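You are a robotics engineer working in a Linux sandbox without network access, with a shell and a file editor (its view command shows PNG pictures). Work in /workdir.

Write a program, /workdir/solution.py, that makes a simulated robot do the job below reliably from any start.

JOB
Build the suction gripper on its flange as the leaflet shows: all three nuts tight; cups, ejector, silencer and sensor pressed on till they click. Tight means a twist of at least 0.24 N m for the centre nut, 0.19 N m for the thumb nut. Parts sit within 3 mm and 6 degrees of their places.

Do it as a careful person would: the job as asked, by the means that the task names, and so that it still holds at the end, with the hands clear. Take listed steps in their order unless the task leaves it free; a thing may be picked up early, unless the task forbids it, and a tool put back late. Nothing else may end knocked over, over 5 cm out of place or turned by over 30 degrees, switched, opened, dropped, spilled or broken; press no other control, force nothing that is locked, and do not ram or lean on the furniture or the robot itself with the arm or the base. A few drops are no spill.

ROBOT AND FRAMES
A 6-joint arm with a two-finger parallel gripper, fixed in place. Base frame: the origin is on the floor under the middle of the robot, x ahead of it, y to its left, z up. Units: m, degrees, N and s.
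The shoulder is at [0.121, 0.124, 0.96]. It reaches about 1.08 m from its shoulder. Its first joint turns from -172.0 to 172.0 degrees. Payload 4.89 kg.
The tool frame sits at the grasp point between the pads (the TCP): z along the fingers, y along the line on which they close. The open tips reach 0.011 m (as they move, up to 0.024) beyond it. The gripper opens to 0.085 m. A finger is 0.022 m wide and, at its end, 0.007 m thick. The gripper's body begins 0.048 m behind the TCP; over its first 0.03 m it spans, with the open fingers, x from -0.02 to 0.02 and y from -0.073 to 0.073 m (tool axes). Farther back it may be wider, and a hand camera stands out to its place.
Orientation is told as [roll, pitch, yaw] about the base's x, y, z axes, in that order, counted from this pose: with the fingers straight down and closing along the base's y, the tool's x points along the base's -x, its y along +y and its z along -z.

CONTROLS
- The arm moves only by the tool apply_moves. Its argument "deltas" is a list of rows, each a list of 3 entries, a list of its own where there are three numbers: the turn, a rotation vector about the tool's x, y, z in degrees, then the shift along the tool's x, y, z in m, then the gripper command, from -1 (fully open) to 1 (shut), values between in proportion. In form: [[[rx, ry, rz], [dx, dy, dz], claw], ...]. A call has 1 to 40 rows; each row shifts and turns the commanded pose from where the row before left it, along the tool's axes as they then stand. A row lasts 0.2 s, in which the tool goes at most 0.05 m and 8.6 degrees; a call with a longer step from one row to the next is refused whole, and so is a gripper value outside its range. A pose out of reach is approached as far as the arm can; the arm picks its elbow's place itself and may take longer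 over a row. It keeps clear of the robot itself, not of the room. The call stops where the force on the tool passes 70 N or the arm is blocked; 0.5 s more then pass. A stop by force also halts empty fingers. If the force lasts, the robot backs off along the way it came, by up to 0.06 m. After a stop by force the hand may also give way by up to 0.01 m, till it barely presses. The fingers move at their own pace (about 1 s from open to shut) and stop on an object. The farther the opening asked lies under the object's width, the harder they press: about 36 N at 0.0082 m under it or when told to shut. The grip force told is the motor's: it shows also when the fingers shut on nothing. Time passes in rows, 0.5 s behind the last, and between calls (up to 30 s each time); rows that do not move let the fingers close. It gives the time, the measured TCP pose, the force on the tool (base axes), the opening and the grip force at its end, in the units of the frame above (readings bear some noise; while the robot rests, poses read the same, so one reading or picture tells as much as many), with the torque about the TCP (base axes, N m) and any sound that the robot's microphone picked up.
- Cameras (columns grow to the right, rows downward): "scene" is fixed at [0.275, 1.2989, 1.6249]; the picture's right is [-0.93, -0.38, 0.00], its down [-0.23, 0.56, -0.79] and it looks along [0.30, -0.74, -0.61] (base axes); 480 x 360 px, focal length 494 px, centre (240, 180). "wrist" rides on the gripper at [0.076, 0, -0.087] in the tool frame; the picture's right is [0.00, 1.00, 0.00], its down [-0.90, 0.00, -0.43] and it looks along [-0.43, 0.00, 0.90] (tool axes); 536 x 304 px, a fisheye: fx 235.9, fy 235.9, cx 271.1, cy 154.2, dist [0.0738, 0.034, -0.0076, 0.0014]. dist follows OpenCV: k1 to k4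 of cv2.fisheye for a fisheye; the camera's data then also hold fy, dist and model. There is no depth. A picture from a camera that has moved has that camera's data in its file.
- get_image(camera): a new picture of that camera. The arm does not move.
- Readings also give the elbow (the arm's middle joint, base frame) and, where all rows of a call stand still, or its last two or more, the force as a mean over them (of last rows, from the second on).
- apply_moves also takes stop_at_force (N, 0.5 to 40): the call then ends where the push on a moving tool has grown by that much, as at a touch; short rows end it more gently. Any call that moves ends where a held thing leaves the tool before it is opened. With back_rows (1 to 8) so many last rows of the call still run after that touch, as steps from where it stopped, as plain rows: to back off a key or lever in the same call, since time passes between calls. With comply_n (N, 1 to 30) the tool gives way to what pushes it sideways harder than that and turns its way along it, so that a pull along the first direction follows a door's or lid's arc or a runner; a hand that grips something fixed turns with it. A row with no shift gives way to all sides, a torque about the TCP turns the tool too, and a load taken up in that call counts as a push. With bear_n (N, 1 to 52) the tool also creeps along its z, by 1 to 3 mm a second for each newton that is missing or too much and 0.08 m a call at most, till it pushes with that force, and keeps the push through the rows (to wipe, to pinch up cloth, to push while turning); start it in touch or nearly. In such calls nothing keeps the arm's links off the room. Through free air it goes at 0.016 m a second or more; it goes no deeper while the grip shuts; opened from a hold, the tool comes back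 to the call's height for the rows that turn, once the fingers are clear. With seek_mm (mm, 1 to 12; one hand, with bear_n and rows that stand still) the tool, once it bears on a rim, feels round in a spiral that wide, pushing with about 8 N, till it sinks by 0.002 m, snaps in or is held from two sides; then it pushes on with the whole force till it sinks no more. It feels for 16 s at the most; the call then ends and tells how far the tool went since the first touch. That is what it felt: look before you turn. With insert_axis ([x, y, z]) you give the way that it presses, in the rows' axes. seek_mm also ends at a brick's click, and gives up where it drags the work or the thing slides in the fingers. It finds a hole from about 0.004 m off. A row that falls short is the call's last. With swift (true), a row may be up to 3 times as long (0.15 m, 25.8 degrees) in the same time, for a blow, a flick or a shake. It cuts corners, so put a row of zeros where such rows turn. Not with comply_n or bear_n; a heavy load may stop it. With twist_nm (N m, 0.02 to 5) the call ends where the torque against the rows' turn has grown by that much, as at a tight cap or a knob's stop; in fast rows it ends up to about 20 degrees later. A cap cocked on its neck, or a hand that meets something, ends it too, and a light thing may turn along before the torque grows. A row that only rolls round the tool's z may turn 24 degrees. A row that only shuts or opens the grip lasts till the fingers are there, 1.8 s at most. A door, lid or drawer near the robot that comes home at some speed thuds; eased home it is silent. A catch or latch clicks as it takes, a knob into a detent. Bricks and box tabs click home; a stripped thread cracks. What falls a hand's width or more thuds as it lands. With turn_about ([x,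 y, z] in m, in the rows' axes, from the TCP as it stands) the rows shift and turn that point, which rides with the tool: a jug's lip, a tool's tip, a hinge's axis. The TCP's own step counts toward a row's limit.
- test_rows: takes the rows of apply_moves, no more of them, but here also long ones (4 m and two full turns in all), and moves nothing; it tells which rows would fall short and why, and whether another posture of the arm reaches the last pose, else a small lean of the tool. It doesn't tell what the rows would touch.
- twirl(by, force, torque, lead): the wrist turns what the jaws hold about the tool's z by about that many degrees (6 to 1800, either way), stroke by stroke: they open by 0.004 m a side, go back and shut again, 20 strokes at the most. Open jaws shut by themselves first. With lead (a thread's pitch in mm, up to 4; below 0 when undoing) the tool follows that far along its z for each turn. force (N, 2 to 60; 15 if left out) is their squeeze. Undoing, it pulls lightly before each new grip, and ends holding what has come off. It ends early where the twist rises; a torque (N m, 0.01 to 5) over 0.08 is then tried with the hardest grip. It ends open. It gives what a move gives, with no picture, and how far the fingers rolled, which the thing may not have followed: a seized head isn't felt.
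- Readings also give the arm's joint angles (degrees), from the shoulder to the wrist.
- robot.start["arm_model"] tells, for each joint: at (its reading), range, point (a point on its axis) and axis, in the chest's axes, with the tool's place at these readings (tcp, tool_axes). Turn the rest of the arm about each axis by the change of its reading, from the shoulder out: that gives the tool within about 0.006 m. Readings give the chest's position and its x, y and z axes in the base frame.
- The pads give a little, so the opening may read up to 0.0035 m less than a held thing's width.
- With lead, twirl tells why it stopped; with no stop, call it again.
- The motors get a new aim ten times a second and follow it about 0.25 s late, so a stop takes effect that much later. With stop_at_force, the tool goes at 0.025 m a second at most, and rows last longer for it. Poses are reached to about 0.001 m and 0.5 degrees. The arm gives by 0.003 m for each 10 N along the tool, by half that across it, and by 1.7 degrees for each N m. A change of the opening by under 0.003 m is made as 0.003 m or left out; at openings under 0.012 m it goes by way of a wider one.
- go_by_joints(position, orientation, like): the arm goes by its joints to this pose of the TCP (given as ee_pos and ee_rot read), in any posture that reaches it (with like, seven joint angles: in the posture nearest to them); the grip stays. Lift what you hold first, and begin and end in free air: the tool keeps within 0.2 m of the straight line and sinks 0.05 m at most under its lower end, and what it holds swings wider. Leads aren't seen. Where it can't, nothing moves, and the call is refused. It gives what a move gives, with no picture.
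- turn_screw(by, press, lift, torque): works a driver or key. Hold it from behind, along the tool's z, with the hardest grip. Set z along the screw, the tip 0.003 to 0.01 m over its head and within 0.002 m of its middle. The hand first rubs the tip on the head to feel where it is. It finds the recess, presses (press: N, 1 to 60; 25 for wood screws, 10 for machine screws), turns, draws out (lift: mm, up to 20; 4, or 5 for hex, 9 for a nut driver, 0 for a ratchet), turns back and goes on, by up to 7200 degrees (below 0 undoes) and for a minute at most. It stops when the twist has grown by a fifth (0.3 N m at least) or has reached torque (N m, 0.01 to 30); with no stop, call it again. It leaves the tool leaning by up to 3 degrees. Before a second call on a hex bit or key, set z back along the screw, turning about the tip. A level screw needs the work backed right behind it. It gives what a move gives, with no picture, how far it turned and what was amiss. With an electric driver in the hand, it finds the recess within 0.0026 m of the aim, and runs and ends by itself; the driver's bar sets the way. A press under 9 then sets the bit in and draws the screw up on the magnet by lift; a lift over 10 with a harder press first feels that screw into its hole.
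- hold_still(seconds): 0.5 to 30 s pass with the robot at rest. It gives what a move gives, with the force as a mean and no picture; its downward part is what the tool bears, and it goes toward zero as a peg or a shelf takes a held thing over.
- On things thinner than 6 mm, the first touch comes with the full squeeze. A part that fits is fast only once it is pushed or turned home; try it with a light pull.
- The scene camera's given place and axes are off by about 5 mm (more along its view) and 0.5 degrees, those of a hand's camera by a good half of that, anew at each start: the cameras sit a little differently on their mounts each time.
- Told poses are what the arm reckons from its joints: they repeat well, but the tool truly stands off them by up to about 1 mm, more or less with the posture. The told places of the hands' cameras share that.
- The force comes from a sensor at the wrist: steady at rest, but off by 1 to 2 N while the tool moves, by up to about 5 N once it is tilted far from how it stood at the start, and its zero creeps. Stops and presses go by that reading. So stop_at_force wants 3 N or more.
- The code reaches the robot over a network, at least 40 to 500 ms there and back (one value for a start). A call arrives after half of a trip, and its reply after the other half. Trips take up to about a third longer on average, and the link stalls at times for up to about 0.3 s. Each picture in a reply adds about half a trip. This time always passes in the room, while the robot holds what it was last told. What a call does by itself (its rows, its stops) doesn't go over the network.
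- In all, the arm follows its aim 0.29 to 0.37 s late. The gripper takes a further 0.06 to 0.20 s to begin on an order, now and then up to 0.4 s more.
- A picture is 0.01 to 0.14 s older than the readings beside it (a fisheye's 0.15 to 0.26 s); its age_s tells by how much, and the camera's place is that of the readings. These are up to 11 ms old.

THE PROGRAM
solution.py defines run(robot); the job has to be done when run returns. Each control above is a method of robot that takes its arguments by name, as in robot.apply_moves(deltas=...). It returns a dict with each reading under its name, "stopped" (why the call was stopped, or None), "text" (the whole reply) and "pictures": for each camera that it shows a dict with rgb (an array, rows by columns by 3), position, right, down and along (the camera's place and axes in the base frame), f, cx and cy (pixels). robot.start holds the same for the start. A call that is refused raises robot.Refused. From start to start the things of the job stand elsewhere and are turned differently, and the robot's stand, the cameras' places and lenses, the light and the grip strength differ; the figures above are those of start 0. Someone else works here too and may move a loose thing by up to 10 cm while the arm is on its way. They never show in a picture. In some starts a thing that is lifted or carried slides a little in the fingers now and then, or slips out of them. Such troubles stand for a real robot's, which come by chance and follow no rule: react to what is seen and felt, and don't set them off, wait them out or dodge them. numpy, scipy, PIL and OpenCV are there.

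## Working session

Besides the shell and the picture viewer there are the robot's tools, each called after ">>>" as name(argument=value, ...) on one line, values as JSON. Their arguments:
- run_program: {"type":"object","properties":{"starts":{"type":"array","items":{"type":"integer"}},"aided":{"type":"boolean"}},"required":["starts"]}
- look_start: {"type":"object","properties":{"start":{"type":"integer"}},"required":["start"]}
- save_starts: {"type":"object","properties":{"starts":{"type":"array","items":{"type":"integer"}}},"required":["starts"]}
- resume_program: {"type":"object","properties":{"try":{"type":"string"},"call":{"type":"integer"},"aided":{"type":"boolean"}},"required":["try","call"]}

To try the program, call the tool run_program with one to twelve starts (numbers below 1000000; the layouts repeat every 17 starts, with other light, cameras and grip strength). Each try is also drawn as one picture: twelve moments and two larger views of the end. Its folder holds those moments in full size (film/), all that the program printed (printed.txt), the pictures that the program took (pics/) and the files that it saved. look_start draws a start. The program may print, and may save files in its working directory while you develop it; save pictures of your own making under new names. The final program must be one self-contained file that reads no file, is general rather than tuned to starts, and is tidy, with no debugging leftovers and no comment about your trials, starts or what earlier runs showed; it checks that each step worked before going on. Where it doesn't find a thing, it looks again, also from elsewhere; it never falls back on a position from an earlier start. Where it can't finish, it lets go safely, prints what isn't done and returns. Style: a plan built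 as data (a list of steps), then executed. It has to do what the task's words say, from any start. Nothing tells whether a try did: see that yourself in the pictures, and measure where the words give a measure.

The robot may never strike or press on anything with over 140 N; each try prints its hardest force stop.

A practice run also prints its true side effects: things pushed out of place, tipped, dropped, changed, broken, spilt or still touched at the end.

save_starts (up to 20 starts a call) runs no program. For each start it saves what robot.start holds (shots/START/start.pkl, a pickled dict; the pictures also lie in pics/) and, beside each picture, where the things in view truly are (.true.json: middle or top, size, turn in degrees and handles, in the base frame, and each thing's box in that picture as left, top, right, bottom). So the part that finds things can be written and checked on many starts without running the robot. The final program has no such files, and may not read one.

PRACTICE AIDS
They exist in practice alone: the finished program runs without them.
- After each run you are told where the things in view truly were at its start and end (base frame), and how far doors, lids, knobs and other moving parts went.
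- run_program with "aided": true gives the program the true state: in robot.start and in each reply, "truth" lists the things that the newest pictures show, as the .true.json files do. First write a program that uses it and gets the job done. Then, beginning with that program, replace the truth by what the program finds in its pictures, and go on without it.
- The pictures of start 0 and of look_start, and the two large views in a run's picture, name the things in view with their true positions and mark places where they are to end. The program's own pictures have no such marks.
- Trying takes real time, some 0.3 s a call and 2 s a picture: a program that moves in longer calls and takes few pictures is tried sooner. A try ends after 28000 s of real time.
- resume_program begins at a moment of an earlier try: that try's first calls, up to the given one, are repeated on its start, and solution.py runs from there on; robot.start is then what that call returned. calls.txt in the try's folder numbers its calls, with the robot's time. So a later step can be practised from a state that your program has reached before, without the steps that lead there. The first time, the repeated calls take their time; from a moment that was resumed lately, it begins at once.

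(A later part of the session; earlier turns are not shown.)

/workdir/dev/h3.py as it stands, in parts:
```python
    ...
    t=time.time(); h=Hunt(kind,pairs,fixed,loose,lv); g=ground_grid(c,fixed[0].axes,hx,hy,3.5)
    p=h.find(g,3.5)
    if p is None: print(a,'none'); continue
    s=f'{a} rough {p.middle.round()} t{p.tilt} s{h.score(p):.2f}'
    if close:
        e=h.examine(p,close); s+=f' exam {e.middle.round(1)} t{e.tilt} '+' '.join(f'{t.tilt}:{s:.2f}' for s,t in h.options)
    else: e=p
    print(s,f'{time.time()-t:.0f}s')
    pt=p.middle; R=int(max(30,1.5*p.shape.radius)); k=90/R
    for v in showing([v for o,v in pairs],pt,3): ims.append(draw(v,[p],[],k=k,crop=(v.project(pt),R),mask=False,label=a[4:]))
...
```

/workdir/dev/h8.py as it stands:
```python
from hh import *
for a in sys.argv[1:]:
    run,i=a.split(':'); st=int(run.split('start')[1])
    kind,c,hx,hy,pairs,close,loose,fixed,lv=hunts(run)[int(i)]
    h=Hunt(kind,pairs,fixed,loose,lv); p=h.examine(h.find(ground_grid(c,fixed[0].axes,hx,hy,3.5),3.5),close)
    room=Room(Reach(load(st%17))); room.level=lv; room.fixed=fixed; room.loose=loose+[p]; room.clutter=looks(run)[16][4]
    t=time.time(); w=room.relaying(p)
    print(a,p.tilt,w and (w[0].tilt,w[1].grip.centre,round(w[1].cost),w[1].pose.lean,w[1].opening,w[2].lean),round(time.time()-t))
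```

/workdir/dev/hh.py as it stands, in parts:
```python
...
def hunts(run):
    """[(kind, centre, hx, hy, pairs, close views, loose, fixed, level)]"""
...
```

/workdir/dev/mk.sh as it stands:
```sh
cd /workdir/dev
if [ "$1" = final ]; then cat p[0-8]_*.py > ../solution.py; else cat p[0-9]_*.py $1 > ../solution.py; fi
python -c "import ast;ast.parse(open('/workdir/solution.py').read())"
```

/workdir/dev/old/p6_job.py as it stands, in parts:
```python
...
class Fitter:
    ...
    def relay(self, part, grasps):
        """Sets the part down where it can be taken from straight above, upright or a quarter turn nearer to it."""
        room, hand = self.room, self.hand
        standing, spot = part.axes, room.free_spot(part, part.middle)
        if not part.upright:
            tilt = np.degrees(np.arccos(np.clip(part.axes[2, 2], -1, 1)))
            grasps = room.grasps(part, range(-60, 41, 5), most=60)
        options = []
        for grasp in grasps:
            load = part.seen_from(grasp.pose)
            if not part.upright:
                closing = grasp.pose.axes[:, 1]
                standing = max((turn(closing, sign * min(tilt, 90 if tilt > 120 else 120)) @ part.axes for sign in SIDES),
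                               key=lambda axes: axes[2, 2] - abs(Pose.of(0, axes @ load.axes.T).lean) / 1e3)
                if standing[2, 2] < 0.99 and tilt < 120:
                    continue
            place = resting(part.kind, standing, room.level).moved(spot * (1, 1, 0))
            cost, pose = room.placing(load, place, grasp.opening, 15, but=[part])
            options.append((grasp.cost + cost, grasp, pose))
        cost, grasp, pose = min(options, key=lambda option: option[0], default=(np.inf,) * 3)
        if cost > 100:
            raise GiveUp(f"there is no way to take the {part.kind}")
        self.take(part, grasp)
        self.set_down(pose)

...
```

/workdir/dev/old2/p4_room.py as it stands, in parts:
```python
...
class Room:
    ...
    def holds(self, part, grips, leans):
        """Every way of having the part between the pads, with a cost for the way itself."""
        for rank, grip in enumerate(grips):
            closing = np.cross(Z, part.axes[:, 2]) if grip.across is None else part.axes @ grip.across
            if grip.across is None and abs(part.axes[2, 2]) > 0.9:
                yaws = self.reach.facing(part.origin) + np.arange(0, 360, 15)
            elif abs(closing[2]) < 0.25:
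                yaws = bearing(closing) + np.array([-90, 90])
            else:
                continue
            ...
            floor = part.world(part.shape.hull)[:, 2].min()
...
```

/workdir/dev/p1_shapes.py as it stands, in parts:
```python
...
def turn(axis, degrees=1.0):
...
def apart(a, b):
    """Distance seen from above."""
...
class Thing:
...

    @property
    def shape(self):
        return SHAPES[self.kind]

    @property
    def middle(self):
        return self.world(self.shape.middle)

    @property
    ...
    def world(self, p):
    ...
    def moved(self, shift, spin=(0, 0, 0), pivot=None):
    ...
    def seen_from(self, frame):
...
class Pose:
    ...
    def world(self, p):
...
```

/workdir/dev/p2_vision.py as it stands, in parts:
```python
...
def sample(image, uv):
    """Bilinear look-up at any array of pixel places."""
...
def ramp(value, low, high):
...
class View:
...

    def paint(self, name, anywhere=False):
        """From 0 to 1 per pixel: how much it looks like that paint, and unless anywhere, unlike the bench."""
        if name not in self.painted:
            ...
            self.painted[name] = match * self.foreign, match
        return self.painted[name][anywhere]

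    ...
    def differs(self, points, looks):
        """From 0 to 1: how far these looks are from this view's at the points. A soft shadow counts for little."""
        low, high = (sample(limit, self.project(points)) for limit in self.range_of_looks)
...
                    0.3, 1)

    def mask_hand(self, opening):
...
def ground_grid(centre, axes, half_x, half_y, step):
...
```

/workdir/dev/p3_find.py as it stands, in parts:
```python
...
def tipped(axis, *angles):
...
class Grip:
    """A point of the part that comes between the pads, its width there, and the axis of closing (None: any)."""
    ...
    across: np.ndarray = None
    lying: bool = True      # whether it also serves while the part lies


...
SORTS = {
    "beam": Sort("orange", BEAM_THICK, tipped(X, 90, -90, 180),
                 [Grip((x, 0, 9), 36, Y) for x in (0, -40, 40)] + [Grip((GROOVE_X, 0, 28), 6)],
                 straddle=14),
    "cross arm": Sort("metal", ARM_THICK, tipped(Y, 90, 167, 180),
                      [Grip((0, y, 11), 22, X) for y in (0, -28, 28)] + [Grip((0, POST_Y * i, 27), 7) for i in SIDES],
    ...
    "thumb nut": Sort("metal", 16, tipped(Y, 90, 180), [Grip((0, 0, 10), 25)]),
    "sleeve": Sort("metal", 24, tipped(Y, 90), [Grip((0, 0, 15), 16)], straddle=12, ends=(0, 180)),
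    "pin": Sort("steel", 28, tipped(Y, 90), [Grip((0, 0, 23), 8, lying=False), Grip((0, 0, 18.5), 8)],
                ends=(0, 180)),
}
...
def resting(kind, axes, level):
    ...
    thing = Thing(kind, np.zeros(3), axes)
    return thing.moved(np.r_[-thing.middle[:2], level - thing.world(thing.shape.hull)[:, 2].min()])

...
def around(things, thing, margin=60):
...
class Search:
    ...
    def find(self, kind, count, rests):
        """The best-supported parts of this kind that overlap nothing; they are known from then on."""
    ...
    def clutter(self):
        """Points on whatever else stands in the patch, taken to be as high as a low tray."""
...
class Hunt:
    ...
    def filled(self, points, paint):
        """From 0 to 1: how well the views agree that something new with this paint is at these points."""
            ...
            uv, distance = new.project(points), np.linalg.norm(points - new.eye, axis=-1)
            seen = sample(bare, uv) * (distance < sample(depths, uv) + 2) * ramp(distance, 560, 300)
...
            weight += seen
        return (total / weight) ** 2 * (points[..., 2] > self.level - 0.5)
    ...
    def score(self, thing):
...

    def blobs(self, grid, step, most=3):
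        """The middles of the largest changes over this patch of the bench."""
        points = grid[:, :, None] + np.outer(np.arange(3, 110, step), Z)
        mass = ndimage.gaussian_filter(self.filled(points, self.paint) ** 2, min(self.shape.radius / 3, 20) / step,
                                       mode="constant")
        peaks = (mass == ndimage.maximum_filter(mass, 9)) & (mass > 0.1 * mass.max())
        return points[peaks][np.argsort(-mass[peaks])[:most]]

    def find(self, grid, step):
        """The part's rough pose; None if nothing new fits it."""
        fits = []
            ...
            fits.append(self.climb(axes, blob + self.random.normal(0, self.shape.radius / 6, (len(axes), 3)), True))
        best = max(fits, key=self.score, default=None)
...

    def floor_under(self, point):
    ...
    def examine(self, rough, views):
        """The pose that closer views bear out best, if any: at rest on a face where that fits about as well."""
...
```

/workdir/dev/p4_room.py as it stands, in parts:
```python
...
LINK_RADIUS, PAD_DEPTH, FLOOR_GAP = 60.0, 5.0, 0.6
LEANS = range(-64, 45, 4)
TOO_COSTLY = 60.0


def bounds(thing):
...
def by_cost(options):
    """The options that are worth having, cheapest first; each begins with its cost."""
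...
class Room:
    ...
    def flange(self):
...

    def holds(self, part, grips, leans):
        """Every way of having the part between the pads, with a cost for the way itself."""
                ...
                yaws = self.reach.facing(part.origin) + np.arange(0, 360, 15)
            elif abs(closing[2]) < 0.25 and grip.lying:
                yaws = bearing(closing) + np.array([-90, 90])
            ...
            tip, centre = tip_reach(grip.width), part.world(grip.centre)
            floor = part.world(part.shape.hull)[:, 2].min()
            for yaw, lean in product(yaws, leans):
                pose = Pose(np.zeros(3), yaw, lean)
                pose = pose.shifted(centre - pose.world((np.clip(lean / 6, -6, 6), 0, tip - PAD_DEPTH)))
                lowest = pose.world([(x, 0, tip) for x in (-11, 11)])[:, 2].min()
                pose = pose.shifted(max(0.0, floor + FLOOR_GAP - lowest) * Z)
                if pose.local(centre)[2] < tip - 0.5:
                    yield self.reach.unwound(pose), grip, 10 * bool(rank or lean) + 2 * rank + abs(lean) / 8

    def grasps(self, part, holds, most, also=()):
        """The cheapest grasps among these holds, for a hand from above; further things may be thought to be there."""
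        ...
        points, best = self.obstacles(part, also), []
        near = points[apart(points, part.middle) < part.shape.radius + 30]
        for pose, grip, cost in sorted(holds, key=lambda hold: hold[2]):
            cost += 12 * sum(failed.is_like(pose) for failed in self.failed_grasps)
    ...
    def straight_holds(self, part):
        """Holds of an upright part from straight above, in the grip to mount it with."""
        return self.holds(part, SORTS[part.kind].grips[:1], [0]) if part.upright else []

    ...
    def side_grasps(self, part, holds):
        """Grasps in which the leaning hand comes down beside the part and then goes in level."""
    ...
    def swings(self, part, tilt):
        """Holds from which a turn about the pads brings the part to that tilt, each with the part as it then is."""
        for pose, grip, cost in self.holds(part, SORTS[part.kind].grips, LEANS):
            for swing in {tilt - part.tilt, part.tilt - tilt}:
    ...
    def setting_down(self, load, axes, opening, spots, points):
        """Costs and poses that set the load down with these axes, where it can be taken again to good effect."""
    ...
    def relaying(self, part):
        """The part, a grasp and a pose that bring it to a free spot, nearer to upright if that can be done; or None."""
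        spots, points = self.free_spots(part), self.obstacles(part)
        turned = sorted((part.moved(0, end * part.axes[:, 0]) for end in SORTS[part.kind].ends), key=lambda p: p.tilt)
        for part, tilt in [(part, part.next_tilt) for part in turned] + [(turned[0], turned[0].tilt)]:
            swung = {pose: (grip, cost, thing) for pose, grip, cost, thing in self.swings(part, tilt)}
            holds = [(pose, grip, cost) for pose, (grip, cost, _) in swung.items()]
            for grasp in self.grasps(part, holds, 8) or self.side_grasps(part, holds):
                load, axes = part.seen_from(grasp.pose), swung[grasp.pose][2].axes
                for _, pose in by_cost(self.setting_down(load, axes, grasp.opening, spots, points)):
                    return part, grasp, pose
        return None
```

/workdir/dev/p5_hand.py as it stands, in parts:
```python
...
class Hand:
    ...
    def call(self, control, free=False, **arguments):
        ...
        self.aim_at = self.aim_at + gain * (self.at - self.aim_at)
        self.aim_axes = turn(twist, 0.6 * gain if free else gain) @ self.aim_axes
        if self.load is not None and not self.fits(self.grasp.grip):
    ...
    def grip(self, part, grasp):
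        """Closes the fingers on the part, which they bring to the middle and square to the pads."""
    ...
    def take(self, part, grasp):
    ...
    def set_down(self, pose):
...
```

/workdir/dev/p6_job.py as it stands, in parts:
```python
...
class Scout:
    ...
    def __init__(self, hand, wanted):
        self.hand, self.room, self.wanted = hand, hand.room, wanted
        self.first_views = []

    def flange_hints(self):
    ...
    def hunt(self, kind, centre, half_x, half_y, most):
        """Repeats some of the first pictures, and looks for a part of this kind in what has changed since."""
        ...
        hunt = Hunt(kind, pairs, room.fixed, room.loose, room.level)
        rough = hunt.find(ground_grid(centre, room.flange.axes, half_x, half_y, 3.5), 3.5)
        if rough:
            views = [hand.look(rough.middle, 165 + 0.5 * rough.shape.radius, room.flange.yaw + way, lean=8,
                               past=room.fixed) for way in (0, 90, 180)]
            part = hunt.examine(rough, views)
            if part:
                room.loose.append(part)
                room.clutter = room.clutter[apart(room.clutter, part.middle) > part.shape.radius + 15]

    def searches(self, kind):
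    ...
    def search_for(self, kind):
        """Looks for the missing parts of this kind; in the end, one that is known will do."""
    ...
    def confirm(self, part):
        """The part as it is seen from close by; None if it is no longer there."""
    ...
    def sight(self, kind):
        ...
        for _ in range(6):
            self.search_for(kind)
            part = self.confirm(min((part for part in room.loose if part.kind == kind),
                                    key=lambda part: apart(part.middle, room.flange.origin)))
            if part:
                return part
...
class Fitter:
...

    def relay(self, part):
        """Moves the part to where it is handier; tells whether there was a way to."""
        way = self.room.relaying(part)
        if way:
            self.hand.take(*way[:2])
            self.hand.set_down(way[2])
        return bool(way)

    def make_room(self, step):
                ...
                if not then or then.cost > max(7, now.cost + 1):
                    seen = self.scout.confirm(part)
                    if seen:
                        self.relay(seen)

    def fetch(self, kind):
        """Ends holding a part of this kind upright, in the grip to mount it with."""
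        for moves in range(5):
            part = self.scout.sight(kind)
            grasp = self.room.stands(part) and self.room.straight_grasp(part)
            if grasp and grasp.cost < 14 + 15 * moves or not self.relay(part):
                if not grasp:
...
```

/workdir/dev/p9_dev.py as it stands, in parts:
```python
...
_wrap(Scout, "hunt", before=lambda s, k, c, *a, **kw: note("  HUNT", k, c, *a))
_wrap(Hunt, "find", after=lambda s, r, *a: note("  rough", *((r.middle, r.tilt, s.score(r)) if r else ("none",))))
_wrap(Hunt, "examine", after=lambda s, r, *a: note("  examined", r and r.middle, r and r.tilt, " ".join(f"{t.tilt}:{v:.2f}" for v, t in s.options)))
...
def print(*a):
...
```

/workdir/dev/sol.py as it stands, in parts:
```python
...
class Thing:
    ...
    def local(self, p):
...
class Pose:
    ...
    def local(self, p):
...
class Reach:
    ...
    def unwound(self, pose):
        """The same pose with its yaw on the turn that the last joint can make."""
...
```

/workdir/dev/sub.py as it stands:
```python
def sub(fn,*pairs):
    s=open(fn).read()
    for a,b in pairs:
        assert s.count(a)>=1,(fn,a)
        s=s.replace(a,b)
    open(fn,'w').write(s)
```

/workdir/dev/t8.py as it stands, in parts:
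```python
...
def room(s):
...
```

```bash
cd /workdir/dev; python - <<'E'
from sub import sub
sub('p2_vision.py',
('''        return ramp(np.maximum((low - looks) / (0.05, 0.05, 0.8, 1), (looks - high) / (0.05, 0.05, 0.15, 0.09)).max(-1),
                    0.3, 1)
''','''        less, more = (low - looks) / (0.05, 0.05, 0.8, 1), (looks - high) / (0.05, 0.05, 0.15, 0.09)
        return ramp(np.maximum(less, more).max(-1), 0.3, 1)
'''),
('''    def paint(self, name, anywhere=False):
        """From 0 to 1 per pixel: how much it looks like that paint, and unless anywhere, unlike the bench."""''',
'''    def paint(self, name, off_bench=False):
        """From 0 to 1 per pixel: how much it looks like that paint and, unless off the bench, unlike the bench."""'''),
("self.painted[name][anywhere]","self.painted[name][off_bench]"))
sub('p3_find.py',
('''            seen = sample(bare, uv) * (distance < sample(depths, uv) + 2) * ramp(distance, 560, 300)
            total += seen * sample(new.paint(paint, anywhere=True), uv) * old.differs(points, sample(new.looks, uv))
''','''            behind = sample(depths, uv) - distance
            seen = sample(bare, uv) * (behind > -2) * ramp(distance, 560, 300)
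            match = np.where(behind < 100, *(sample(new.paint(paint, off_bench), uv) for off_bench in (True, False)))
            total += seen * match * old.differs(points, sample(new.looks, uv))
'''),
('''        points = grid[:, :, None] + np.outer(np.arange(3, 110, step), Z)
        mass = ndimage.gaussian_filter(self.filled(points, self.paint) ** 2, min(self.shape.radius / 3, 20) / step,
                                       mode="constant")
        peaks = (mass == ndimage.maximum_filter(mass, 9)) & (mass > 0.1 * mass.max())
        return points[peaks][np.argsort(-mass[peaks])[:most]]
''','''        heights = np.arange(3, 110, step)
        mass = np.dstack([self.filled(grid + height * Z, self.paint) ** 2 for height in heights])
        mass = ndimage.gaussian_filter(mass, min(self.shape.radius / 3, 20) / step, mode="constant")
        peaks = np.argwhere((mass == ndimage.maximum_filter(mass, 9)) & (mass > 0.1 * mass.max()))
        return [grid[i, j] + heights[k] * Z for i, j, k in sorted(peaks, key=lambda cell: -mass[tuple(cell)])[:most]]
'''),
("def blobs(self, grid, step, most=3):","def blobs(self, grid, step, most=4):"),
('''        """The part's rough pose; None if nothing new fits it."""''','''        """Rough poses in which the part fits something new, best first."""'''),
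('''        best = max(fits, key=self.score, default=None)
        return best if best and self.score(best) > self.FILLED else None
''','''        return sorted((fit for fit in fits if self.score(fit) > self.FILLED), key=self.score, reverse=True)
'''),
("    lying: bool = True      # whether it also serves while the part lies\n","    leaning: bool = True    # whether it also serves for fingers that lean\n"),
('''[Grip((0, 0, 15), 16)], straddle=12, ends=(0, 180)),''','''[Grip((0, 0, 15), 16), Grip((0, 0, 12), 24, Z)],
                   straddle=12, ends=(0, 180)),'''),
('''[Grip((0, 0, 23), 8, lying=False), Grip((0, 0, 18.5), 8)],
                ends=(0, 180)),''','''
                [Grip((0, 0, 22.5), 8, leaning=False), Grip((0, 0, 18.5), 8), Grip((0, 0, 14), 28, Z),
                 Grip((0, 0, 28), 8, leaning=False)], ends=(0, 180)),'''),
('''tipped(Y, 90), 
''','''tipped(Y, 90),
'''))
sub('p4_room.py',
("            elif abs(closing[2]) < 0.25 and grip.lying:","            elif abs(closing[2]) < 0.25:"),
("            for yaw, lean in product(yaws, leans):","            for yaw, lean in product(yaws, leans if grip.leaning else [0]):"),
("            floor = part.world(part.shape.hull)[:, 2].min()\n",""),
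("floor + FLOOR_GAP - lowest","part.floor + FLOOR_GAP - lowest"),
('''        near = points[apart(points, part.middle) < part.shape.radius + 30]
''','''        near = apart(points, part.middle) < part.shape.radius + 30
        points, near = points[~near | (points[:, 2] > part.floor + 0.5)], points[near]
'''),
('''        turned = sorted((part.moved(0, end * part.axes[:, 0]) for end in SORTS[part.kind].ends), key=lambda p: p.tilt)
        for part, tilt in [(part, part.next_tilt) for part in turned] + [(turned[0], turned[0].tilt)]:
            swung = {pose: (grip, cost, thing) for pose, grip, cost, thing in self.swings(part, tilt)}
            holds = [(pose, grip, cost) for pose, (grip, cost, _) in swung.items()]
            for grasp in self.grasps(part, holds, 8) or self.side_grasps(part, holds):
                load, axes = part.seen_from(grasp.pose), swung[grasp.pose][2].axes
                for _, pose in by_cost(self.setting_down(load, axes, grasp.opening, spots, points)):
                    return part, grasp, pose
        return None
''','''        options = []
        for turned in (part.moved(0, end * part.axes[:, 0]) for end in SORTS[part.kind].ends):
            for tilt in {turned.next_tilt, turned.tilt}:
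                swung = {pose: (grip, cost, thing) for pose, grip, cost, thing in self.swings(turned, tilt)}
                holds = [(pose, grip, cost) for pose, (grip, cost, _) in swung.items()]
                options += [(grasp.cost + SNUG * (tilt > 2), turned, grasp, swung[grasp.pose][2].axes)
                            for grasp in self.grasps(turned, holds, 8) or self.side_grasps(turned, holds)]
        for _, turned, grasp, axes in sorted(options, key=lambda option: option[0]):
            for _, pose in by_cost(self.setting_down(turned.seen_from(grasp.pose), axes, grasp.opening, spots, points)):
                return turned, grasp, pose
        return None
'''),
("TOO_COSTLY = 60.0","SNUG, TOO_COSTLY = 28.0, 60.0     # the costs of a grasp that nearly touches something else, and of one not to be tried"))
sub('p1_shapes.py',('''    @property
    def points(self):
        return self.world(self.shape.points)
''','''    @property
    def points(self):
        return self.world(self.shape.points)

    @property
    def floor(self):
        return self.world(self.shape.hull)[:, 2].min()
'''))
sub('p3_find.py',("level - thing.world(thing.shape.hull)[:, 2].min()]","level - thing.floor]"))
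sub('p5_hand.py',("turn(twist, 0.6 * gain if free else gain)","turn(twist, 0.6 * gain if free and np.linalg.norm(twist) < 2 else 1.0)"))
sub('p6_job.py',
('''        rough = hunt.find(ground_grid(centre, room.flange.axes, half_x, half_y, 3.5), 3.5)
        if rough:
''','''        for rough in hunt.find(ground_grid(centre, room.flange.axes, half_x, half_y, 3.5), 3.5):
'''),
('''            part = hunt.examine(rough, views)
            if part:
                room.loose.append(part)
                room.clutter = room.clutter[apart(room.clutter, part.middle) > part.shape.radius + 15]
''','''            self.examined = hunt.examine(rough, views)
            if self.examined:
                room.loose.append(self.examined)
                room.clutter = room.clutter[apart(room.clutter, rough.middle) > rough.shape.radius + 15]
                return
'''),
("        self.first_views = []\n","        self.first_views, self.examined = [], None\n"),
('''            self.search_for(kind)
            part = self.confirm(min((part for part in room.loose if part.kind == kind),
                                    key=lambda part: apart(part.middle, room.flange.origin)))
''','''            self.examined = None
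            self.search_for(kind)
            part = self.examined or self.confirm(min((part for part in room.loose if part.kind == kind),
                                                     key=lambda part: apart(part.middle, room.flange.origin)))
'''),
('''    def relay(self, part):
        """Moves the part to where it is handier; tells whether there was a way to."""
        way = self.room.relaying(part)
        if way:
            self.hand.take(*way[:2])
            self.hand.set_down(way[2])
        return bool(way)
''','''    def relay(self, part, dearest=TOO_COSTLY):
        """Moves the part to where it is handier; tells whether there was a way to."""
        way = part and self.room.relaying(part)
        if not way or way[1].cost > dearest:
            return False
        self.hand.take(*way[:2])
        self.hand.set_down(way[2])
        return True

    def make_handier(self, part):
        """Moves the part or, where the fingers have little room, a neighbour; tells whether one was moved."""
        neighbours = sorted(around(self.room.loose, part, 20), key=lambda other: apart(other.middle, part.middle))
        return (self.relay(part, SNUG) or any(self.relay(self.scout.confirm(other), SNUG) for other in neighbours[:2])
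                or self.relay(part))
'''),
('''                    seen = self.scout.confirm(part)
                    if seen:
                        self.relay(seen)
''','''                    self.relay(self.scout.confirm(part))
'''),
("for moves in range(5):","for moves in range(6):"),
("or not self.relay(part):","or not self.make_handier(part):"))
sub('p9_dev.py',('''*((r.middle, r.tilt, s.score(r)) if r else ("none",))''','''*[x for q in r for x in (q.middle, q.tilt, s.score(q))]'''))
sub('h3.py',("    p=h.find(g,3.5)\n","    ps=h.find(g,3.5); p=ps[0] if ps else None\n"),("e=h.examine(p,close);","e=h.examine(p,close) or p;"))
sub('h8.py',("p=h.examine(h.find(ground_grid(c,fixed[0].axes,hx,hy,3.5),3.5),close)","ps=h.find(ground_grid(c,fixed[0].axes,min(hx,200),min(hy,200),3.5),3.5); print([(q.middle.round(),q.tilt,round(h.score(q),2)) for q in ps]); p=h.examine(ps[0],close) or ps[0]"))
E
python h8.py 015_start4:0 015_start2:0 015_start3:1 015_start1:0 015_start1:1 016_start2:0 016_start3:0 016_start3:2 016_start5:0 016_start6:0 016_start6:1 | sed 's/np.float64//g; s/array//g'; cut -c1-130 ../runs/016_start4/log.txt | sed -n 3,30p
```

```text
[(([586., 401., 792.]), 38, (0.64))]
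015_start4:0 39 (39, (0, 0, 18.5), 18, -24, 18, -63.000000000000014) 1
[(([593., 248., 786.]), 80, (0.65))]
015_start2:0 90 (90, (0, 0, 14), 14, 0, 41, 2.5310797731886487e-31) 2
[(([580., 299., 788.]), 90, (0.67))]
015_start3:1 90 (90, (0, 0, 22.5), 4, 0, 21, -1.4279452646630096e-32) 1
[(([623., 307., 789.]), 92, (0.66))]
015_start1:0 90 (90, (0, 0, 18.5), 22, 44, 15, -45.999999999999986) 1
[(([700., 145., 745.]), 91, (0.73))]
015_start1:1 90 (90, (0, 0, 18.5), 16, 28, 21, -61.99999999999997) 1
[(([551., 222., 772.]), 8, (0.42))]
016_start2:0 0 (0, (0, 0, 22.5), 53, 0, 21, 0.0) 4
[(([584., 341., 753.]), 167, (0.51))]
016_start3:0 167 (13, (0, 0, 22.5), 4, 0, 21, -13.00000000000001) 4
[(([585., 343., 753.]), 159, (0.47)), (([562., 147., 752.]), 31, (0.46))]
016_start3:2 159 (21, (0, 0, 22.5), 8, 0, 21, -21.0) 3
[(([ 436., -482.,  768.]), 7, (0.53))]
016_start5:0 0 (0, (0, 0, 22.5), 53, 0, 21, 0.0) 5
[(([610., 430., 744.]), 81, (0.57))]
016_start6:0 90 (90, (0, 0, 18.5), 57, 28, 15, -61.99999999999997) 1
[(([645., 320., 787.]), 94, (0.72))]
016_start6:1 90 (90, (0, 0, 14), 15, 0, 41, -1.432264384845772e-31) 1
59 STEP left pin
68   confirm pin <pin [576.,507.1,739.2] t0> [0.1,0.2,0.] 0.32
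76   grip pin <G L0 c0> w 8.00 off [0.6,0.6,0.1]
79   DROP <pin [588.1,406.7,807.3] t0>
82   LOSE <pin [588.1,406.8,807.5] t0>
82 PRINT left pin: the pin slipped out of the fingers
82   RECOVER None
92   feel pin None 
92   HUNT pin [588.,406.9,739.6] 200 200
122   rough [576.2,504.7,752.1] 15 0.61
140   examined None None 15:0.00 165:0.00 0:0.00 0:0.00 90:0.00 90:0.00
140   survey 100
168   HUNT pin [645.6,386.1,739.6] 540 340
222   rough [576.6,506.3,752.5] 171 0.66
249   examined None None 171:0.00 9:0.00 0:0.00 0:0.00 90:0.00 90:0.00
249   survey
291   confirm pin <pin [771.6,35.,739.2] t0> [0.1,0.1,0.] 0.50
297   grip pin <G L0 c0> w 8.00 off [0.4,0.4,0.4]
313     seek [7.,-0.5,-7.6] w 8.00 F [0.4,0.8,1.2]  stopped in row 3: it sank and 
313 PRINT left pin: the pin does not find its seat
313   RECOVER <pin [0.5,0.,42.7] t180>
316   set_down pin <P [696.,386.2,781.9] y15 L0>
333   feel pin 9.30 
340     bear10 [0.2,0.4,-0.1] w 0.00 F [-1.9,-0.5,11.2]  
341   feel pin -0.10 {'push': 10}
347   feel pin -0.40 
347 STEP right pin
351   confirm pin <pin [696.8,386.8,739.2] t0> [0.6,0.7,0.] 0.13
```

```bash
cd /workdir/dev; python - <<'E'
from sub import sub
sub('p3_find.py',('''
                [Grip((0, 0, 22.5), 8, leaning=False), Grip((0, 0, 18.5), 8), Grip((0, 0, 14), 28, Z),
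                 Grip((0, 0, 28), 8, leaning=False)], ends=(0, 180)),''','''
                [Grip((0, 0, 22.5), 8, leaning=False), Grip((0, 0, 18.5), 8), Grip((0, 0, 14), 28, Z)], ends=(0, 180)),'''))
sub('p4_room.py',
("LEANS = range(-64, 45, 4)\n","""LEANS = range(-64, 45, 4)
# How far the fingers lean, and how far off the middle of the pads the part then comes.
STRAIGHT, STANCES = [(0, 0)], [(lean, np.clip(lean / 6, -6, 6)) for lean in LEANS] + [(0, -7), (0, 7)]
"""),
("def holds(self, part, grips, leans):","def holds(self, part, grips, stances):"),
('''            for yaw, lean in product(yaws, leans if grip.leaning else [0]):
''','''            for yaw, (lean, aside) in product(yaws, stances):
'''),
("pose.world((np.clip(lean / 6, -6, 6), 0, tip - PAD_DEPTH))","pose.world((aside, 0, tip - PAD_DEPTH))"),
('''                if pose.local(centre)[2] < tip - 0.5:
                    yield self.reach.unwound(pose), grip, 10 * bool(rank or lean) + 2 * rank + abs(lean) / 8''',
'''                if pose.local(centre)[2] < tip - 0.5 and (grip.leaning or not lean):
                    yield self.reach.unwound(pose), grip, 10 * bool(rank or aside) + 2 * rank + abs(lean) / 8'''),
("grips[:1], [0]) if","grips[:1], STRAIGHT) if"),
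("SORTS[part.kind].grips, LEANS)","SORTS[part.kind].grips, STANCES)"))
E
python h8.py 016_start2:0 016_start5:0 016_start6:0 | sed 's/np.float64//g; s/array//g'; sh mk.sh tmp_f.py
```

```text
[(([551., 222., 772.]), 8, (0.42))]
016_start2:0 0 (0, (0, 0, 22.5), 13, 0, 21, 0.0) 5
[(([ 436., -482.,  768.]), 7, (0.53))]
016_start5:0 0 (0, (0, 0, 22.5), 12, 0, 21, 0.0) 6
[(([610., 430., 744.]), 81, (0.57))]
016_start6:0 90 (90, (0, 0, 18.5), 57, 28, 15, -61.99999999999997) 1
```

>>> run_program(starts=[2,3,5,6,8,9])

```text
start 2: the program ran to its end; ended at 491 s after 266 calls; force stops 0; side effects: none; picture: runs/017_start2/film.png
truly, at the start (base frame, m): dowel pin middle [0.512, 0.073, 0.754], turned -97.0 degrees; dowel pin middle [0.476, 0.157, 0.754], turned 74.0 degrees; gripper beam middle [0.729, 0.209, 0.757], turned -100.0 degrees; cross arm middle [0.713, 0.433, 0.762], turned 64.0 degrees; spacer sleeve middle [0.71, 0.647, 0.752], turned -81.0 degrees; spacer sleeve middle [0.514, 0.45, 0.752], turned 162.0 degrees; cross arm middle [0.804, 0.524, 0.762], turned 85.0 degrees; spacer sleeve middle [0.676, 0.583, 0.752], turned -70.0 degrees; spacer sleeve middle [0.447, 0.323, 0.752], turned 11.0 degrees; centre nut middle [0.447, 0.47, 0.751], turned 167.0 degrees; thumb nut middle [0.594, 0.332, 0.748], turned 71.0 degrees; suction cup middle [0.789, -0.006, 0.753], turned -112.0 degrees; suction cup middle [0.798, 0.048, 0.753], turned -75.0 degrees; thumb nut middle [0.588, 0.392, 0.748], turned 110.0 degrees; suction cup middle [0.469, -0.156, 0.753], turned 83.0 degrees; suction cup middle [0.444, -0.02, 0.753], turned -117.0 degrees
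truly, at the end (base frame, m): gripper beam middle [0.585, 0.235, 0.801], turned -90.0 degrees; cross arm middle [0.713, 0.433, 0.762], turned 64.0 degrees; spacer sleeve middle [0.71, 0.647, 0.752], turned -81.0 degrees; spacer sleeve middle [0.514, 0.45, 0.752], turned 162.0 degrees; cross arm middle [0.804, 0.524, 0.762], turned 85.0 degrees; spacer sleeve middle [0.676, 0.583, 0.752], turned -70.0 degrees; spacer sleeve middle [0.447, 0.323, 0.752], turned 11.0 degrees; centre nut middle [0.447, 0.47, 0.751], turned 167.0 degrees; thumb nut middle [0.594, 0.464, 0.748], turned 116.0 degrees; suction cup middle [0.789, -0.006, 0.753], turned -112.0 degrees; suction cup middle [0.798, 0.048, 0.753], turned -75.0 degrees; thumb nut middle [0.588, 0.392, 0.748], turned 110.0 degrees; suction cup middle [0.469, -0.156, 0.753], turned 83.0 degrees; suction cup middle [0.444, -0.02, 0.753], turned -117.0 degrees; vacuum ejector middle [0.434, 0.182, 0.757], turned -40.0 degrees; silencer middle [0.796, -0.155, 0.752], turned 151.0 degrees
left pin: the pin slipped out of the fingers
right pin: the pin slipped out of the fingers
right pin: the pin slipped out of the fingers
beam: the beam slipped out of the fingers
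Done.

start 3: the program ran to its end; ended at 1090 s after 618 calls; force stops 0; side effects: none; picture: runs/017_start3/film.png
truly, at the start (base frame, m): dowel pin middle [0.535, 0.126, 0.754], turned -169.0 degrees; dowel pin middle [0.646, 0.178, 0.754], turned 72.0 degrees; gripper beam middle [0.451, 0.26, 0.757], turned 96.0 degrees; cross arm middle [0.77, 0.326, 0.762], turned -81.0 degrees; spacer sleeve middle [0.622, 0.385, 0.752], turned 119.0 degrees; spacer sleeve middle [0.573, 0.49, 0.752], turned -177.0 degrees; cross arm middle [0.686, 0.631, 0.762], turned 103.0 degrees; spacer sleeve middle [0.717, 0.556, 0.752], turned -116.0 degrees; spacer sleeve middle [0.524, 0.421, 0.752], turned -22.0 degrees; centre nut middle [0.581, 0.442, 0.751], turned 120.0 degrees; thumb nut middle [0.441, 0.454, 0.748], turned 81.0 degrees; suction cup middle [0.766, 0.246, 0.753], turned 19.0 degrees; suction cup middle [0.853, 0.006, 0.753], turned -113.0 degrees; thumb nut middle [0.431, 0.724, 0.748], turned 160.0 degrees; suction cup middle [0.637, -0.087, 0.753], turned -150.0 degrees; suction cup middle [0.622, 0.117, 0.753], turned -168.0 degrees
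truly, at the end (base frame, m): dowel pin middle [0.585, 0.307, 0.784], turned -79.0 degrees; gripper beam middle [0.62, 0.377, 0.766], turned -32.0 degrees; cross arm middle [0.778, 0.339, 0.762], turned -84.0 degrees; spacer sleeve middle [0.655, 0.497, 0.752], turned 135.0 degrees; spacer sleeve middle [0.573, 0.49, 0.752], turned -177.0 degrees; cross arm middle [0.686, 0.631, 0.762], turned 103.0 degrees; spacer sleeve middle [0.717, 0.556, 0.752], turned -116.0 degrees; spacer sleeve middle [0.504, 0.496, 0.752], turned -23.0 degrees; centre nut middle [0.581, 0.442, 0.751], turned 120.0 degrees; thumb nut middle [0.441, 0.454, 0.748], turned 81.0 degrees; suction cup middle [0.766, 0.246, 0.753], turned 19.0 degrees; suction cup middle [0.853, 0.006, 0.753], turned -113.0 degrees; thumb nut middle [0.431, 0.724, 0.748], turned 160.0 degrees; suction cup middle [0.637, -0.087, 0.753], turned -150.0 degrees; suction cup middle [0.635, 0.067, 0.753], turned -169.0 degrees; vacuum ejector middle [0.564, 0.066, 0.757], turned 179.0 degrees
left pin: the pin slipped out of the fingers
right pin: the pin slipped out of the fingers
right pin: the pin could not be set down for a good grip
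right pin: the pin could not be set down for a good grip
right pin: the pin could not be set down for a good grip
beam: the beam slipped out of the fingers
Stopped: no beam was found.

start 5: the program ran to its end; ended at 531 s after 302 calls; force stops 0; side effects: none; picture: runs/017_start5/film.png
truly, at the start (base frame, m): dowel pin middle [0.196, -0.675, 0.754], turned -53.0 degrees; dowel pin middle [0.304, -0.485, 0.754], turned -7.0 degrees; gripper beam middle [0.57, -0.631, 0.757], turned -134.0 degrees; cross arm middle [0.603, -0.184, 0.762], turned -25.0 degrees; spacer sleeve middle [0.416, -0.431, 0.752], turned -65.0 degrees; spacer sleeve middle [0.697, -0.151, 0.752], turned -116.0 degrees; cross arm middle [0.675, -0.453, 0.762], turned 49.0 degrees; spacer sleeve middle [0.571, -0.371, 0.752], turned 171.0 degrees; spacer sleeve middle [0.864, -0.304, 0.752], turned -17.0 degrees; centre nut middle [0.64, -0.264, 0.751], turned 142.0 degrees; thumb nut middle [0.402, -0.379, 0.748], turned 76.0 degrees; suction cup middle [0.38, -0.601, 0.753], turned -52.0 degrees; suction cup middle [0.44, -0.789, 0.753], turned -177.0 degrees; thumb nut middle [0.738, -0.433, 0.748], turned -10.0 degrees; suction cup middle [0.259, -0.783, 0.753], turned -130.0 degrees; suction cup middle [0.257, -0.573, 0.753], turned -42.0 degrees
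truly, at the end (base frame, m): gripper beam middle [0.476, -0.495, 0.801], turned -137.0 degrees; cross arm middle [0.603, -0.184, 0.762], turned -25.0 degrees; spacer sleeve middle [0.416, -0.431, 0.752], turned -65.0 degrees; spacer sleeve middle [0.697, -0.151, 0.752], turned -116.0 degrees; cross arm middle [0.675, -0.453, 0.762], turned 49.0 degrees; spacer sleeve middle [0.571, -0.371, 0.752], turned 171.0 degrees; spacer sleeve middle [0.864, -0.304, 0.752], turned -17.0 degrees; centre nut middle [0.64, -0.264, 0.751], turned 142.0 degrees; thumb nut middle [0.402, -0.379, 0.748], turned 76.0 degrees; suction cup middle [0.225, -0.644, 0.753], turned -52.0 degrees; suction cup middle [0.44, -0.789, 0.753], turned -177.0 degrees; thumb nut middle [0.738, -0.433, 0.748], turned -10.0 degrees; suction cup middle [0.259, -0.783, 0.753], turned -130.0 degrees; suction cup middle [0.257, -0.573, 0.753], turned -42.0 degrees; vacuum ejector middle [0.339, -0.43, 0.757], turned -76.0 degrees; silencer middle [0.349, -0.698, 0.752], turned 135.0 degrees
left pin: the pin slipped out of the fingers
right pin: the pin slipped out of the fingers
beam: the beam slipped out of the fingers
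Done.

start 6: the program ran to its end; ended at 590 s after 309 calls; force stops 0; side effects: none; picture: runs/017_start6/film.png
truly, at the start (base frame, m): gripper beam middle [0.785, 0.326, 0.757], turned -86.0 degrees; cross arm middle [0.665, 0.519, 0.762], turned -12.0 degrees; spacer sleeve middle [0.632, 0.426, 0.752], turned -61.0 degrees; spacer sleeve middle [0.507, 0.346, 0.752], turned 82.0 degrees; cross arm middle [0.757, 0.6, 0.762], turned -15.0 degrees; spacer sleeve middle [0.515, 0.401, 0.752], turned -8.0 degrees; spacer sleeve middle [0.798, 0.723, 0.752], turned 147.0 degrees; centre nut middle [0.588, 0.712, 0.751], turned -129.0 degrees; thumb nut middle [0.577, 0.523, 0.748], turned -23.0 degrees; suction cup middle [0.516, 0.193, 0.753], turned -132.0 degrees; suction cup middle [0.586, 0.093, 0.753], turned -126.0 degrees; thumb nut middle [0.58, 0.446, 0.748], turned 94.0 degrees; suction cup middle [0.574, 0.025, 0.753], turned 139.0 degrees; suction cup middle [0.648, 0.028, 0.753], turned 30.0 degrees; vacuum ejector middle [0.854, 0.3, 0.757], turned 70.0 degrees; silencer middle [0.86, 0.168, 0.752], turned -105.0 degrees
truly, at the end (base frame, m): gripper beam middle [0.634, 0.334, 0.801], turned -90.0 degrees; cross arm middle [0.556, 0.595, 0.762], turned -72.0 degrees; spacer sleeve middle [0.495, 0.644, 0.752], turned -46.0 degrees; spacer sleeve middle [0.507, 0.346, 0.752], turned 82.0 degrees; cross arm middle [0.757, 0.6, 0.762], turned -15.0 degrees; spacer sleeve middle [0.515, 0.401, 0.752], turned -8.0 degrees; spacer sleeve middle [0.798, 0.723, 0.752], turned 147.0 degrees; centre nut middle [0.588, 0.712, 0.751], turned -129.0 degrees; thumb nut middle [0.577, 0.523, 0.748], turned -23.0 degrees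; suction cup middle [0.516, 0.193, 0.753], turned -132.0 degrees; suction cup middle [0.586, 0.093, 0.753], turned -126.0 degrees; thumb nut middle [0.495, 0.504, 0.748], turned 111.0 degrees; suction cup middle [0.574, 0.025, 0.753], turned 139.0 degrees; suction cup middle [0.648, 0.028, 0.753], turned 30.0 degrees; vacuum ejector middle [0.854, 0.3, 0.757], turned 70.0 degrees; silencer middle [0.86, 0.168, 0.752], turned -105.0 degrees
left pin: the pin slipped out of the fingers
right pin: the pin slipped out of the fingers
beam: the beam slipped out of the fingers
Done.

start 8: the program ran to its end; ended at 1009 s after 536 calls; force stops 0; side effects: none; picture: runs/017_start8/film.png
truly, at the start (base frame, m): dowel pin middle [0.429, 0.108, 0.754], turned 164.0 degrees; dowel pin middle [0.684, 0.246, 0.754], turned -31.0 degrees; gripper beam middle [0.729, 0.222, 0.757], turned -90.0 degrees; cross arm middle [0.622, 0.511, 0.762], turned 91.0 degrees; spacer sleeve middle [0.488, 0.31, 0.752], turned 10.0 degrees; spacer sleeve middle [0.56, 0.321, 0.752], turned -54.0 degrees; cross arm middle [0.639, 0.39, 0.762], turned 76.0 degrees; spacer sleeve middle [0.649, 0.462, 0.752], turned -95.0 degrees; spacer sleeve middle [0.82, 0.502, 0.752], turned -113.0 degrees; centre nut middle [0.66, 0.092, 0.751], turned 34.0 degrees; thumb nut middle [0.514, 0.471, 0.748], turned 154.0 degrees; suction cup middle [0.582, 0.074, 0.753], turned -90.0 degrees; suction cup middle [0.518, 0.125, 0.753], turned 115.0 degrees; thumb nut middle [0.539, 0.569, 0.748], turned -162.0 degrees; suction cup middle [0.784, 0.0, 0.753], turned 94.0 degrees; suction cup middle [0.485, 0.253, 0.753], turned 148.0 degrees
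truly, at the end (base frame, m): gripper beam middle [0.584, 0.235, 0.801], turned -90.0 degrees; cross arm middle [0.622, 0.511, 0.762], turned 91.0 degrees; spacer sleeve middle [0.488, 0.31, 0.752], turned 10.0 degrees; spacer sleeve middle [0.466, 0.425, 0.752], turned -77.0 degrees; cross arm middle [0.714, 0.415, 0.762], turned 106.0 degrees; spacer sleeve middle [0.649, 0.462, 0.752], turned -95.0 degrees; spacer sleeve middle [0.82, 0.502, 0.752], turned -113.0 degrees; centre nut middle [0.66, 0.092, 0.751], turned 34.0 degrees; thumb nut middle [0.514, 0.471, 0.748], turned 154.0 degrees; suction cup middle [0.582, 0.074, 0.753], turned -90.0 degrees; suction cup middle [0.446, 0.194, 0.753], turned 131.0 degrees; thumb nut middle [0.539, 0.569, 0.748], turned -162.0 degrees; suction cup middle [0.784, 0.0, 0.753], turned 94.0 degrees; suction cup middle [0.485, 0.253, 0.753], turned 148.0 degrees; vacuum ejector middle [0.441, -0.03, 0.757], turned 9.0 degrees; silencer middle [0.499, -0.01, 0.752], turned 82.0 degrees
left pin: the pin slipped out of the fingers
right pin: the pin slipped out of the fingers
beam: the beam slipped out of the fingers
beam: the fingers met something at the beam
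Done.

start 9: the program ran to its end; ended at 454 s after 273 calls; force stops 0; side effects: none; picture: runs/017_start9/film.png
truly, at the start (base frame, m): gripper beam middle [0.717, 0.479, 0.757], turned -92.0 degrees; cross arm middle [0.519, 0.664, 0.762], turned -13.0 degrees; spacer sleeve middle [0.451, 0.465, 0.752], turned -7.0 degrees; spacer sleeve middle [0.575, 0.532, 0.752], turned 20.0 degrees; cross arm middle [0.691, 0.705, 0.762], turned 55.0 degrees; spacer sleeve middle [0.486, 0.372, 0.752], turned 10.0 degrees; spacer sleeve middle [0.422, 0.582, 0.752], turned -155.0 degrees; centre nut middle [0.636, 0.504, 0.751], turned -31.0 degrees; thumb nut middle [0.433, 0.384, 0.748], turned 153.0 degrees; suction cup middle [0.651, 0.437, 0.753], turned -46.0 degrees; suction cup middle [0.429, 0.144, 0.753], turned 120.0 degrees; thumb nut middle [0.494, 0.486, 0.748], turned -96.0 degrees; suction cup middle [0.491, -0.045, 0.753], turned 142.0 degrees; suction cup middle [0.877, 0.14, 0.753], turned -9.0 degrees; vacuum ejector middle [0.712, 0.216, 0.757], turned -67.0 degrees; silencer middle [0.765, 0.145, 0.752], turned -126.0 degrees
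truly, at the end (base frame, m): gripper beam middle [0.585, 0.336, 0.801], turned -90.0 degrees; cross arm middle [0.519, 0.664, 0.762], turned -13.0 degrees; spacer sleeve middle [0.451, 0.465, 0.752], turned -7.0 degrees; spacer sleeve middle [0.575, 0.532, 0.752], turned 20.0 degrees; cross arm middle [0.691, 0.705, 0.762], turned 55.0 degrees; spacer sleeve middle [0.486, 0.372, 0.752], turned 10.0 degrees; spacer sleeve middle [0.422, 0.582, 0.752], turned -155.0 degrees; centre nut middle [0.606, 0.509, 0.751], turned -35.0 degrees; thumb nut middle [0.433, 0.384, 0.748], turned 153.0 degrees; suction cup middle [0.729, 0.292, 0.753], turned -74.0 degrees; suction cup middle [0.429, 0.144, 0.753], turned 120.0 degrees; thumb nut middle [0.494, 0.486, 0.748], turned -96.0 degrees; suction cup middle [0.491, -0.045, 0.753], turned 142.0 degrees; suction cup middle [0.877, 0.14, 0.753], turned -9.0 degrees; vacuum ejector middle [0.712, 0.216, 0.757], turned -67.0 degrees; silencer middle [0.765, 0.145, 0.752], turned -126.0 degrees
left pin: the pin slipped out of the fingers
right pin: the pin slipped out of the fingers
beam: the beam slipped out of the fingers
Done.
```

```bash
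cd /workdir/runs; f(){ cut -c1-140 017_start$1/log.txt | grep -v "RECOVER None\|survey$\|flange <"; }; echo == 2; f 2 | grep -B4 -A3 "left the tool"; echo == 3; f 3 | awk '$1>250' | head -30;  f 3 | awk '$1>720' | tail -22; echo == 8; f 8 | awk '$1>430' | grep -v "confirm\|set_down" | head -40
```

```text
== 2
280   rough [540.2,124.8,743.2] 90 0.68
297   examined [540.4,125.4,743.5] 90 91:0.21 87:0.28 0:0.03 90:0.48 90:0.49
307   grip pin <G L28 c17> w 8.20 off [-0.1,-0.,-0.3]
308   set_down pin <P [590.7,-8.8,762.8] y-73 L-62>
314     stopped stopped in row 22: the held thing left the tool; the commanded pose is now the measured one
314   LOSE <pin [583.9,13.4,818.8] t0>
314 PRINT right pin: the pin slipped out of the fingers
318   HUNT pin [583.9,13.4,739.8] 200 200
== 3
257   rough [607.1,155.8,744.1] 92 0.66 [609.4,140.1,782.4] 173 0.20
274   examined [608.2,157.2,743.9] 90 90:0.10 88:0.21 0:0.01 0:0.02 90:0.28 90:0.29
287   grip pin <G L0 c1> w 8.10 off [-1.3,-0.5,1.3]
288   set_down pin <P [592.9,63.,765.1] y-18 L0>
302   confirm pin <pin [574.3,69.5,743.9] t89> [1.,0.6,0.] 0.45
310   grip pin <G L0 c0> w 7.50 off [0.3,0.4,0.6]
312   set_down pin <P [593.,63.1,765.1] y-17 L-0>
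324   confirm pin <pin [571.8,71.1,743.9] t90> [0.6,1.2,0.] 0.52
333   grip pin <G L0 c0> w 7.50 off [0.2,0.5,0.6]
334   set_down pin <P [593.,63.2,765.1] y-16 L-0>
346   confirm pin <pin [570.9,70.8,743.9] t90> [0.3,1.3,0.] 0.49
355   grip pin <G L0 c0> w 7.50 off [-0.2,0.2,-0.2]
356   set_down pin <P [593.,63.3,765.1] y-16 L-0>
369   confirm pin <pin [571.6,70.3,743.9] t90> [-0.1,1.2,0.] 0.56
377   grip pin <G L0 c0> w 8.10 off [0.1,-0.6,-0.1]
379   set_down pin <P [593.,63.4,765.1] y-15 L0>
391   confirm pin <pin [571.4,70.2,743.9] t90> [0.4,1.1,0.] 0.48
400   grip pin <G L0 c0> w 8.10 off [0.4,-0.,0.2]
401   set_down pin <P [593.1,63.6,765.1] y-14 L0>
411 PRINT right pin: the pin could not be set down for a good grip
417   confirm pin <pin [571.7,70.,743.9] t90> [0.1,1.3,0.] 0.56
425   grip pin <G L0 c0> w 8.10 off [0.,-0.1,-0.4]
427   set_down pin <P [593.1,63.6,765.1] y-13 L-0>
439   confirm pin <pin [571.3,70.2,743.9] t90> [-0.1,0.8,0.] 0.45
447   grip pin <G L0 c0> w 8.10 off [-0.,0.2,-0.]
449   set_down pin <P [593.1,63.5,765.1] y-14 L-0>
461   confirm pin <pin [571.5,70.,743.9] t90> [0.2,1.,0.] 0.46
469   grip pin <G L0 c0> w 8.10 off [0.6,0.1,-0.]
471   set_down pin <P [593.1,63.6,765.1] y-14 L0>
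483   confirm pin <pin [571.3,70.5,743.9] t90> [0.6,1.6,0.] 0.55
759   set_down cup <P [634.8,65.5,776.6] y-2 L0>
774   confirm sleeve <sleeve [623.,385.3,740.2] t0> [0.1,0.2,0.] 0.69
783   grip sleeve <G L0 c0> w 14.80 off [0.1,-0.6,0.1]
784   set_down sleeve <P [655.6,495.4,774.4] y23 L0>
797   confirm sleeve <sleeve [524.3,421.7,740.2] t0> [-0.2,0.1,0.] 0.75
805   grip sleeve <G L0 c0> w 15.60 off [0.8,0.3,-0.1]
807   set_down sleeve <P [505.6,495.8,774.4] y30 L0>
820   confirm beam <beam [450.9,261.,740.2] t0> [0.,-0.1,0.] 0.65
827   grip beam <G L0 c1> w 35.90 off [0.4,0.4,-0.6]
836   DROP <beam [585.7,285.5,837.3] t0>
838   LOSE <beam [585.5,285.,837.8] t0>
838 PRINT beam: the beam slipped out of the fingers
850   feel beam 34.93 
850   HUNT beam [585.6,285.,740.2] 200 200
882   rough [677.9,346.,757.5] 88 0.20 [607.2,385.8,761.] 25 0.18
902   examined None None 86:0.01 92:0.00 92:0.00 85:0.01 0:0.01 90:0.01 90:0.01 180:0.02
922   examined None None 9:0.04 149:0.02 149:0.02 9:0.04 0:0.03 0:0.03 90:0.03 90:0.02 180:0.05 180:0.04
922   survey 100
952   HUNT beam [645.2,285.5,740.2] 540 340
1007   rough [630.8,353.5,749.5] 120 0.36
1033   examined None None 129:0.04 64:0.00 64:0.00 129:0.04 0:0.08 0:0.08 90:0.06 90:0.07 180:0.06 180:0.06
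1073 PRINT Stopped: no beam was found.
== 8
442   rough [574.8,215.3,788.6] 96 0.60
459   examined [575.7,215.4,787.6] 90 88:0.30 92:0.30 0:0.10 0:0.11 90:0.37 90:0.36
470   grip pin <G L0 c3> w 7.60 off [-0.4,-0.5,-0.3]
493   grip pin <G L28 c16> w 8.10 off [-0.,-0.4,-0.]
520   grip pin <G L0 c0> w 8.10 off [-0.1,0.1,-0.2]
530   lowered [-0.,0.6,-0.7] w 8.10
540   feel pin -0.10 
540 STEP beam
553   grip cross arm <G L0 c0> w 22.10 off [0.7,-0.,-0.3]
579   grip cup <G L0 c0> w 24.40 off [0.1,-0.2,0.9]
605   grip sleeve <G L0 c1> w 14.80 off [0.3,0.1,-0.1]
630   grip beam <G L0 c13> w 36.10 off [0.,0.6,-0.3]
654   grip beam <G L0 c1> w 36.10 off [0.2,-0.1,-0.4]
657   DROP <beam [657.9,255.4,811.] t1>
661   LOSE <beam [658.,255.4,811.1] t1>
661 PRINT beam: the beam slipped out of the fingers
672   feel beam None 
672   HUNT beam [658.1,255.7,739.9] 200 200
708   rough [659.,232.4,771.8] 28 0.34
726   examined None None 17:0.07 157:0.01 157:0.01 16:0.07 0:0.05 0:0.06 90:0.08 90:0.06 90:0.06 180:0.08 180:0.08
726   survey 100
762   HUNT beam [645.2,234.2,739.9] 540 340
824   rough [658.1,233.3,772.1] 25 0.35
850   examined [666.1,251.4,756.7] 0 13:0.08 164:0.01 160:0.01 11:0.08 0:0.09 0:0.10 90:0.08 90:0.07 90:0.06 180:0.09 180:0.08
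866   LOSE <beam [666.1,251.4,739.9] t0>
867 PRINT beam: the fingers met something at the beam
872   LOOK ROUND [666.1,251.4,739.9]
880   HUNT beam [666.1,251.4,739.9] 200 200
912   rough [658.3,241.6,763.7] 82 0.33
931   examined [661.8,253.6,756.7] 180 86:0.04 93:0.03 93:0.03 86:0.03 0:0.10 0:0.10 90:0.06 90:0.06 180:0.13 180:0.12
944   grip beam <G L0 c1> w 36.70 off [0.7,0.4,0.]
972   grip beam <G L0 c3> w 36.10 off [0.8,0.1,-0.2]
988     seek [-1.2,1.,-30.] w 36.10 F [0.9,0.3,-1.1]  stopped in row 3: it sank and 
988   lowered [-1.3,1.6,0.1] w 36.10
999   feel beam 0.23 
1004   measure beam [-1.,0.4,0.] 0.07
1004 PRINT Done.
```

```bash
cd /workdir/dev; python - <<'E'
from hh import *
for r in ('017_start3','017_start8'): print([(i,h[0]) for i,h in enumerate(hunts(r))])
E
sed -i 's/R=int(max(30,1.5\*p.shape.radius))/R=int(max(30,1.15*p.shape.radius))/' h3.py; python h3.py 017_start3:2 017_start8:2 017_start8:4
```

```text
[(0, 'pin'), (1, 'pin'), (2, 'beam'), (3, 'beam')]
[(0, 'pin'), (1, 'pin'), (2, 'pin'), (3, 'beam'), (4, 'beam'), (5, 'beam')]
017_start3:2 rough [678. 345. 758.] t93 s0.19 exam [677.5 345.1 758.4] t93 86:0.01 90:0.00 82:0.00 87:0.00 0:0.01 90:0.01 90:0.01 180:0.02 10s
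017_start8:2 rough [575. 216. 788.] t100 s0.60 exam [575.9 215.8 787.6] t90 93:0.31 87:0.31 0:0.10 0:0.12 90:0.42 90:0.42 3s
017_start8:4 rough [662. 245. 765.] t20 s0.34 exam [660.3 245.  767.5] t9 9:0.12 145:0.06 145:0.06 9:0.11 0:0.09 0:0.10 90:0.08 90:0.07 90:0.06 180:0.10 180:0.08 20s
```

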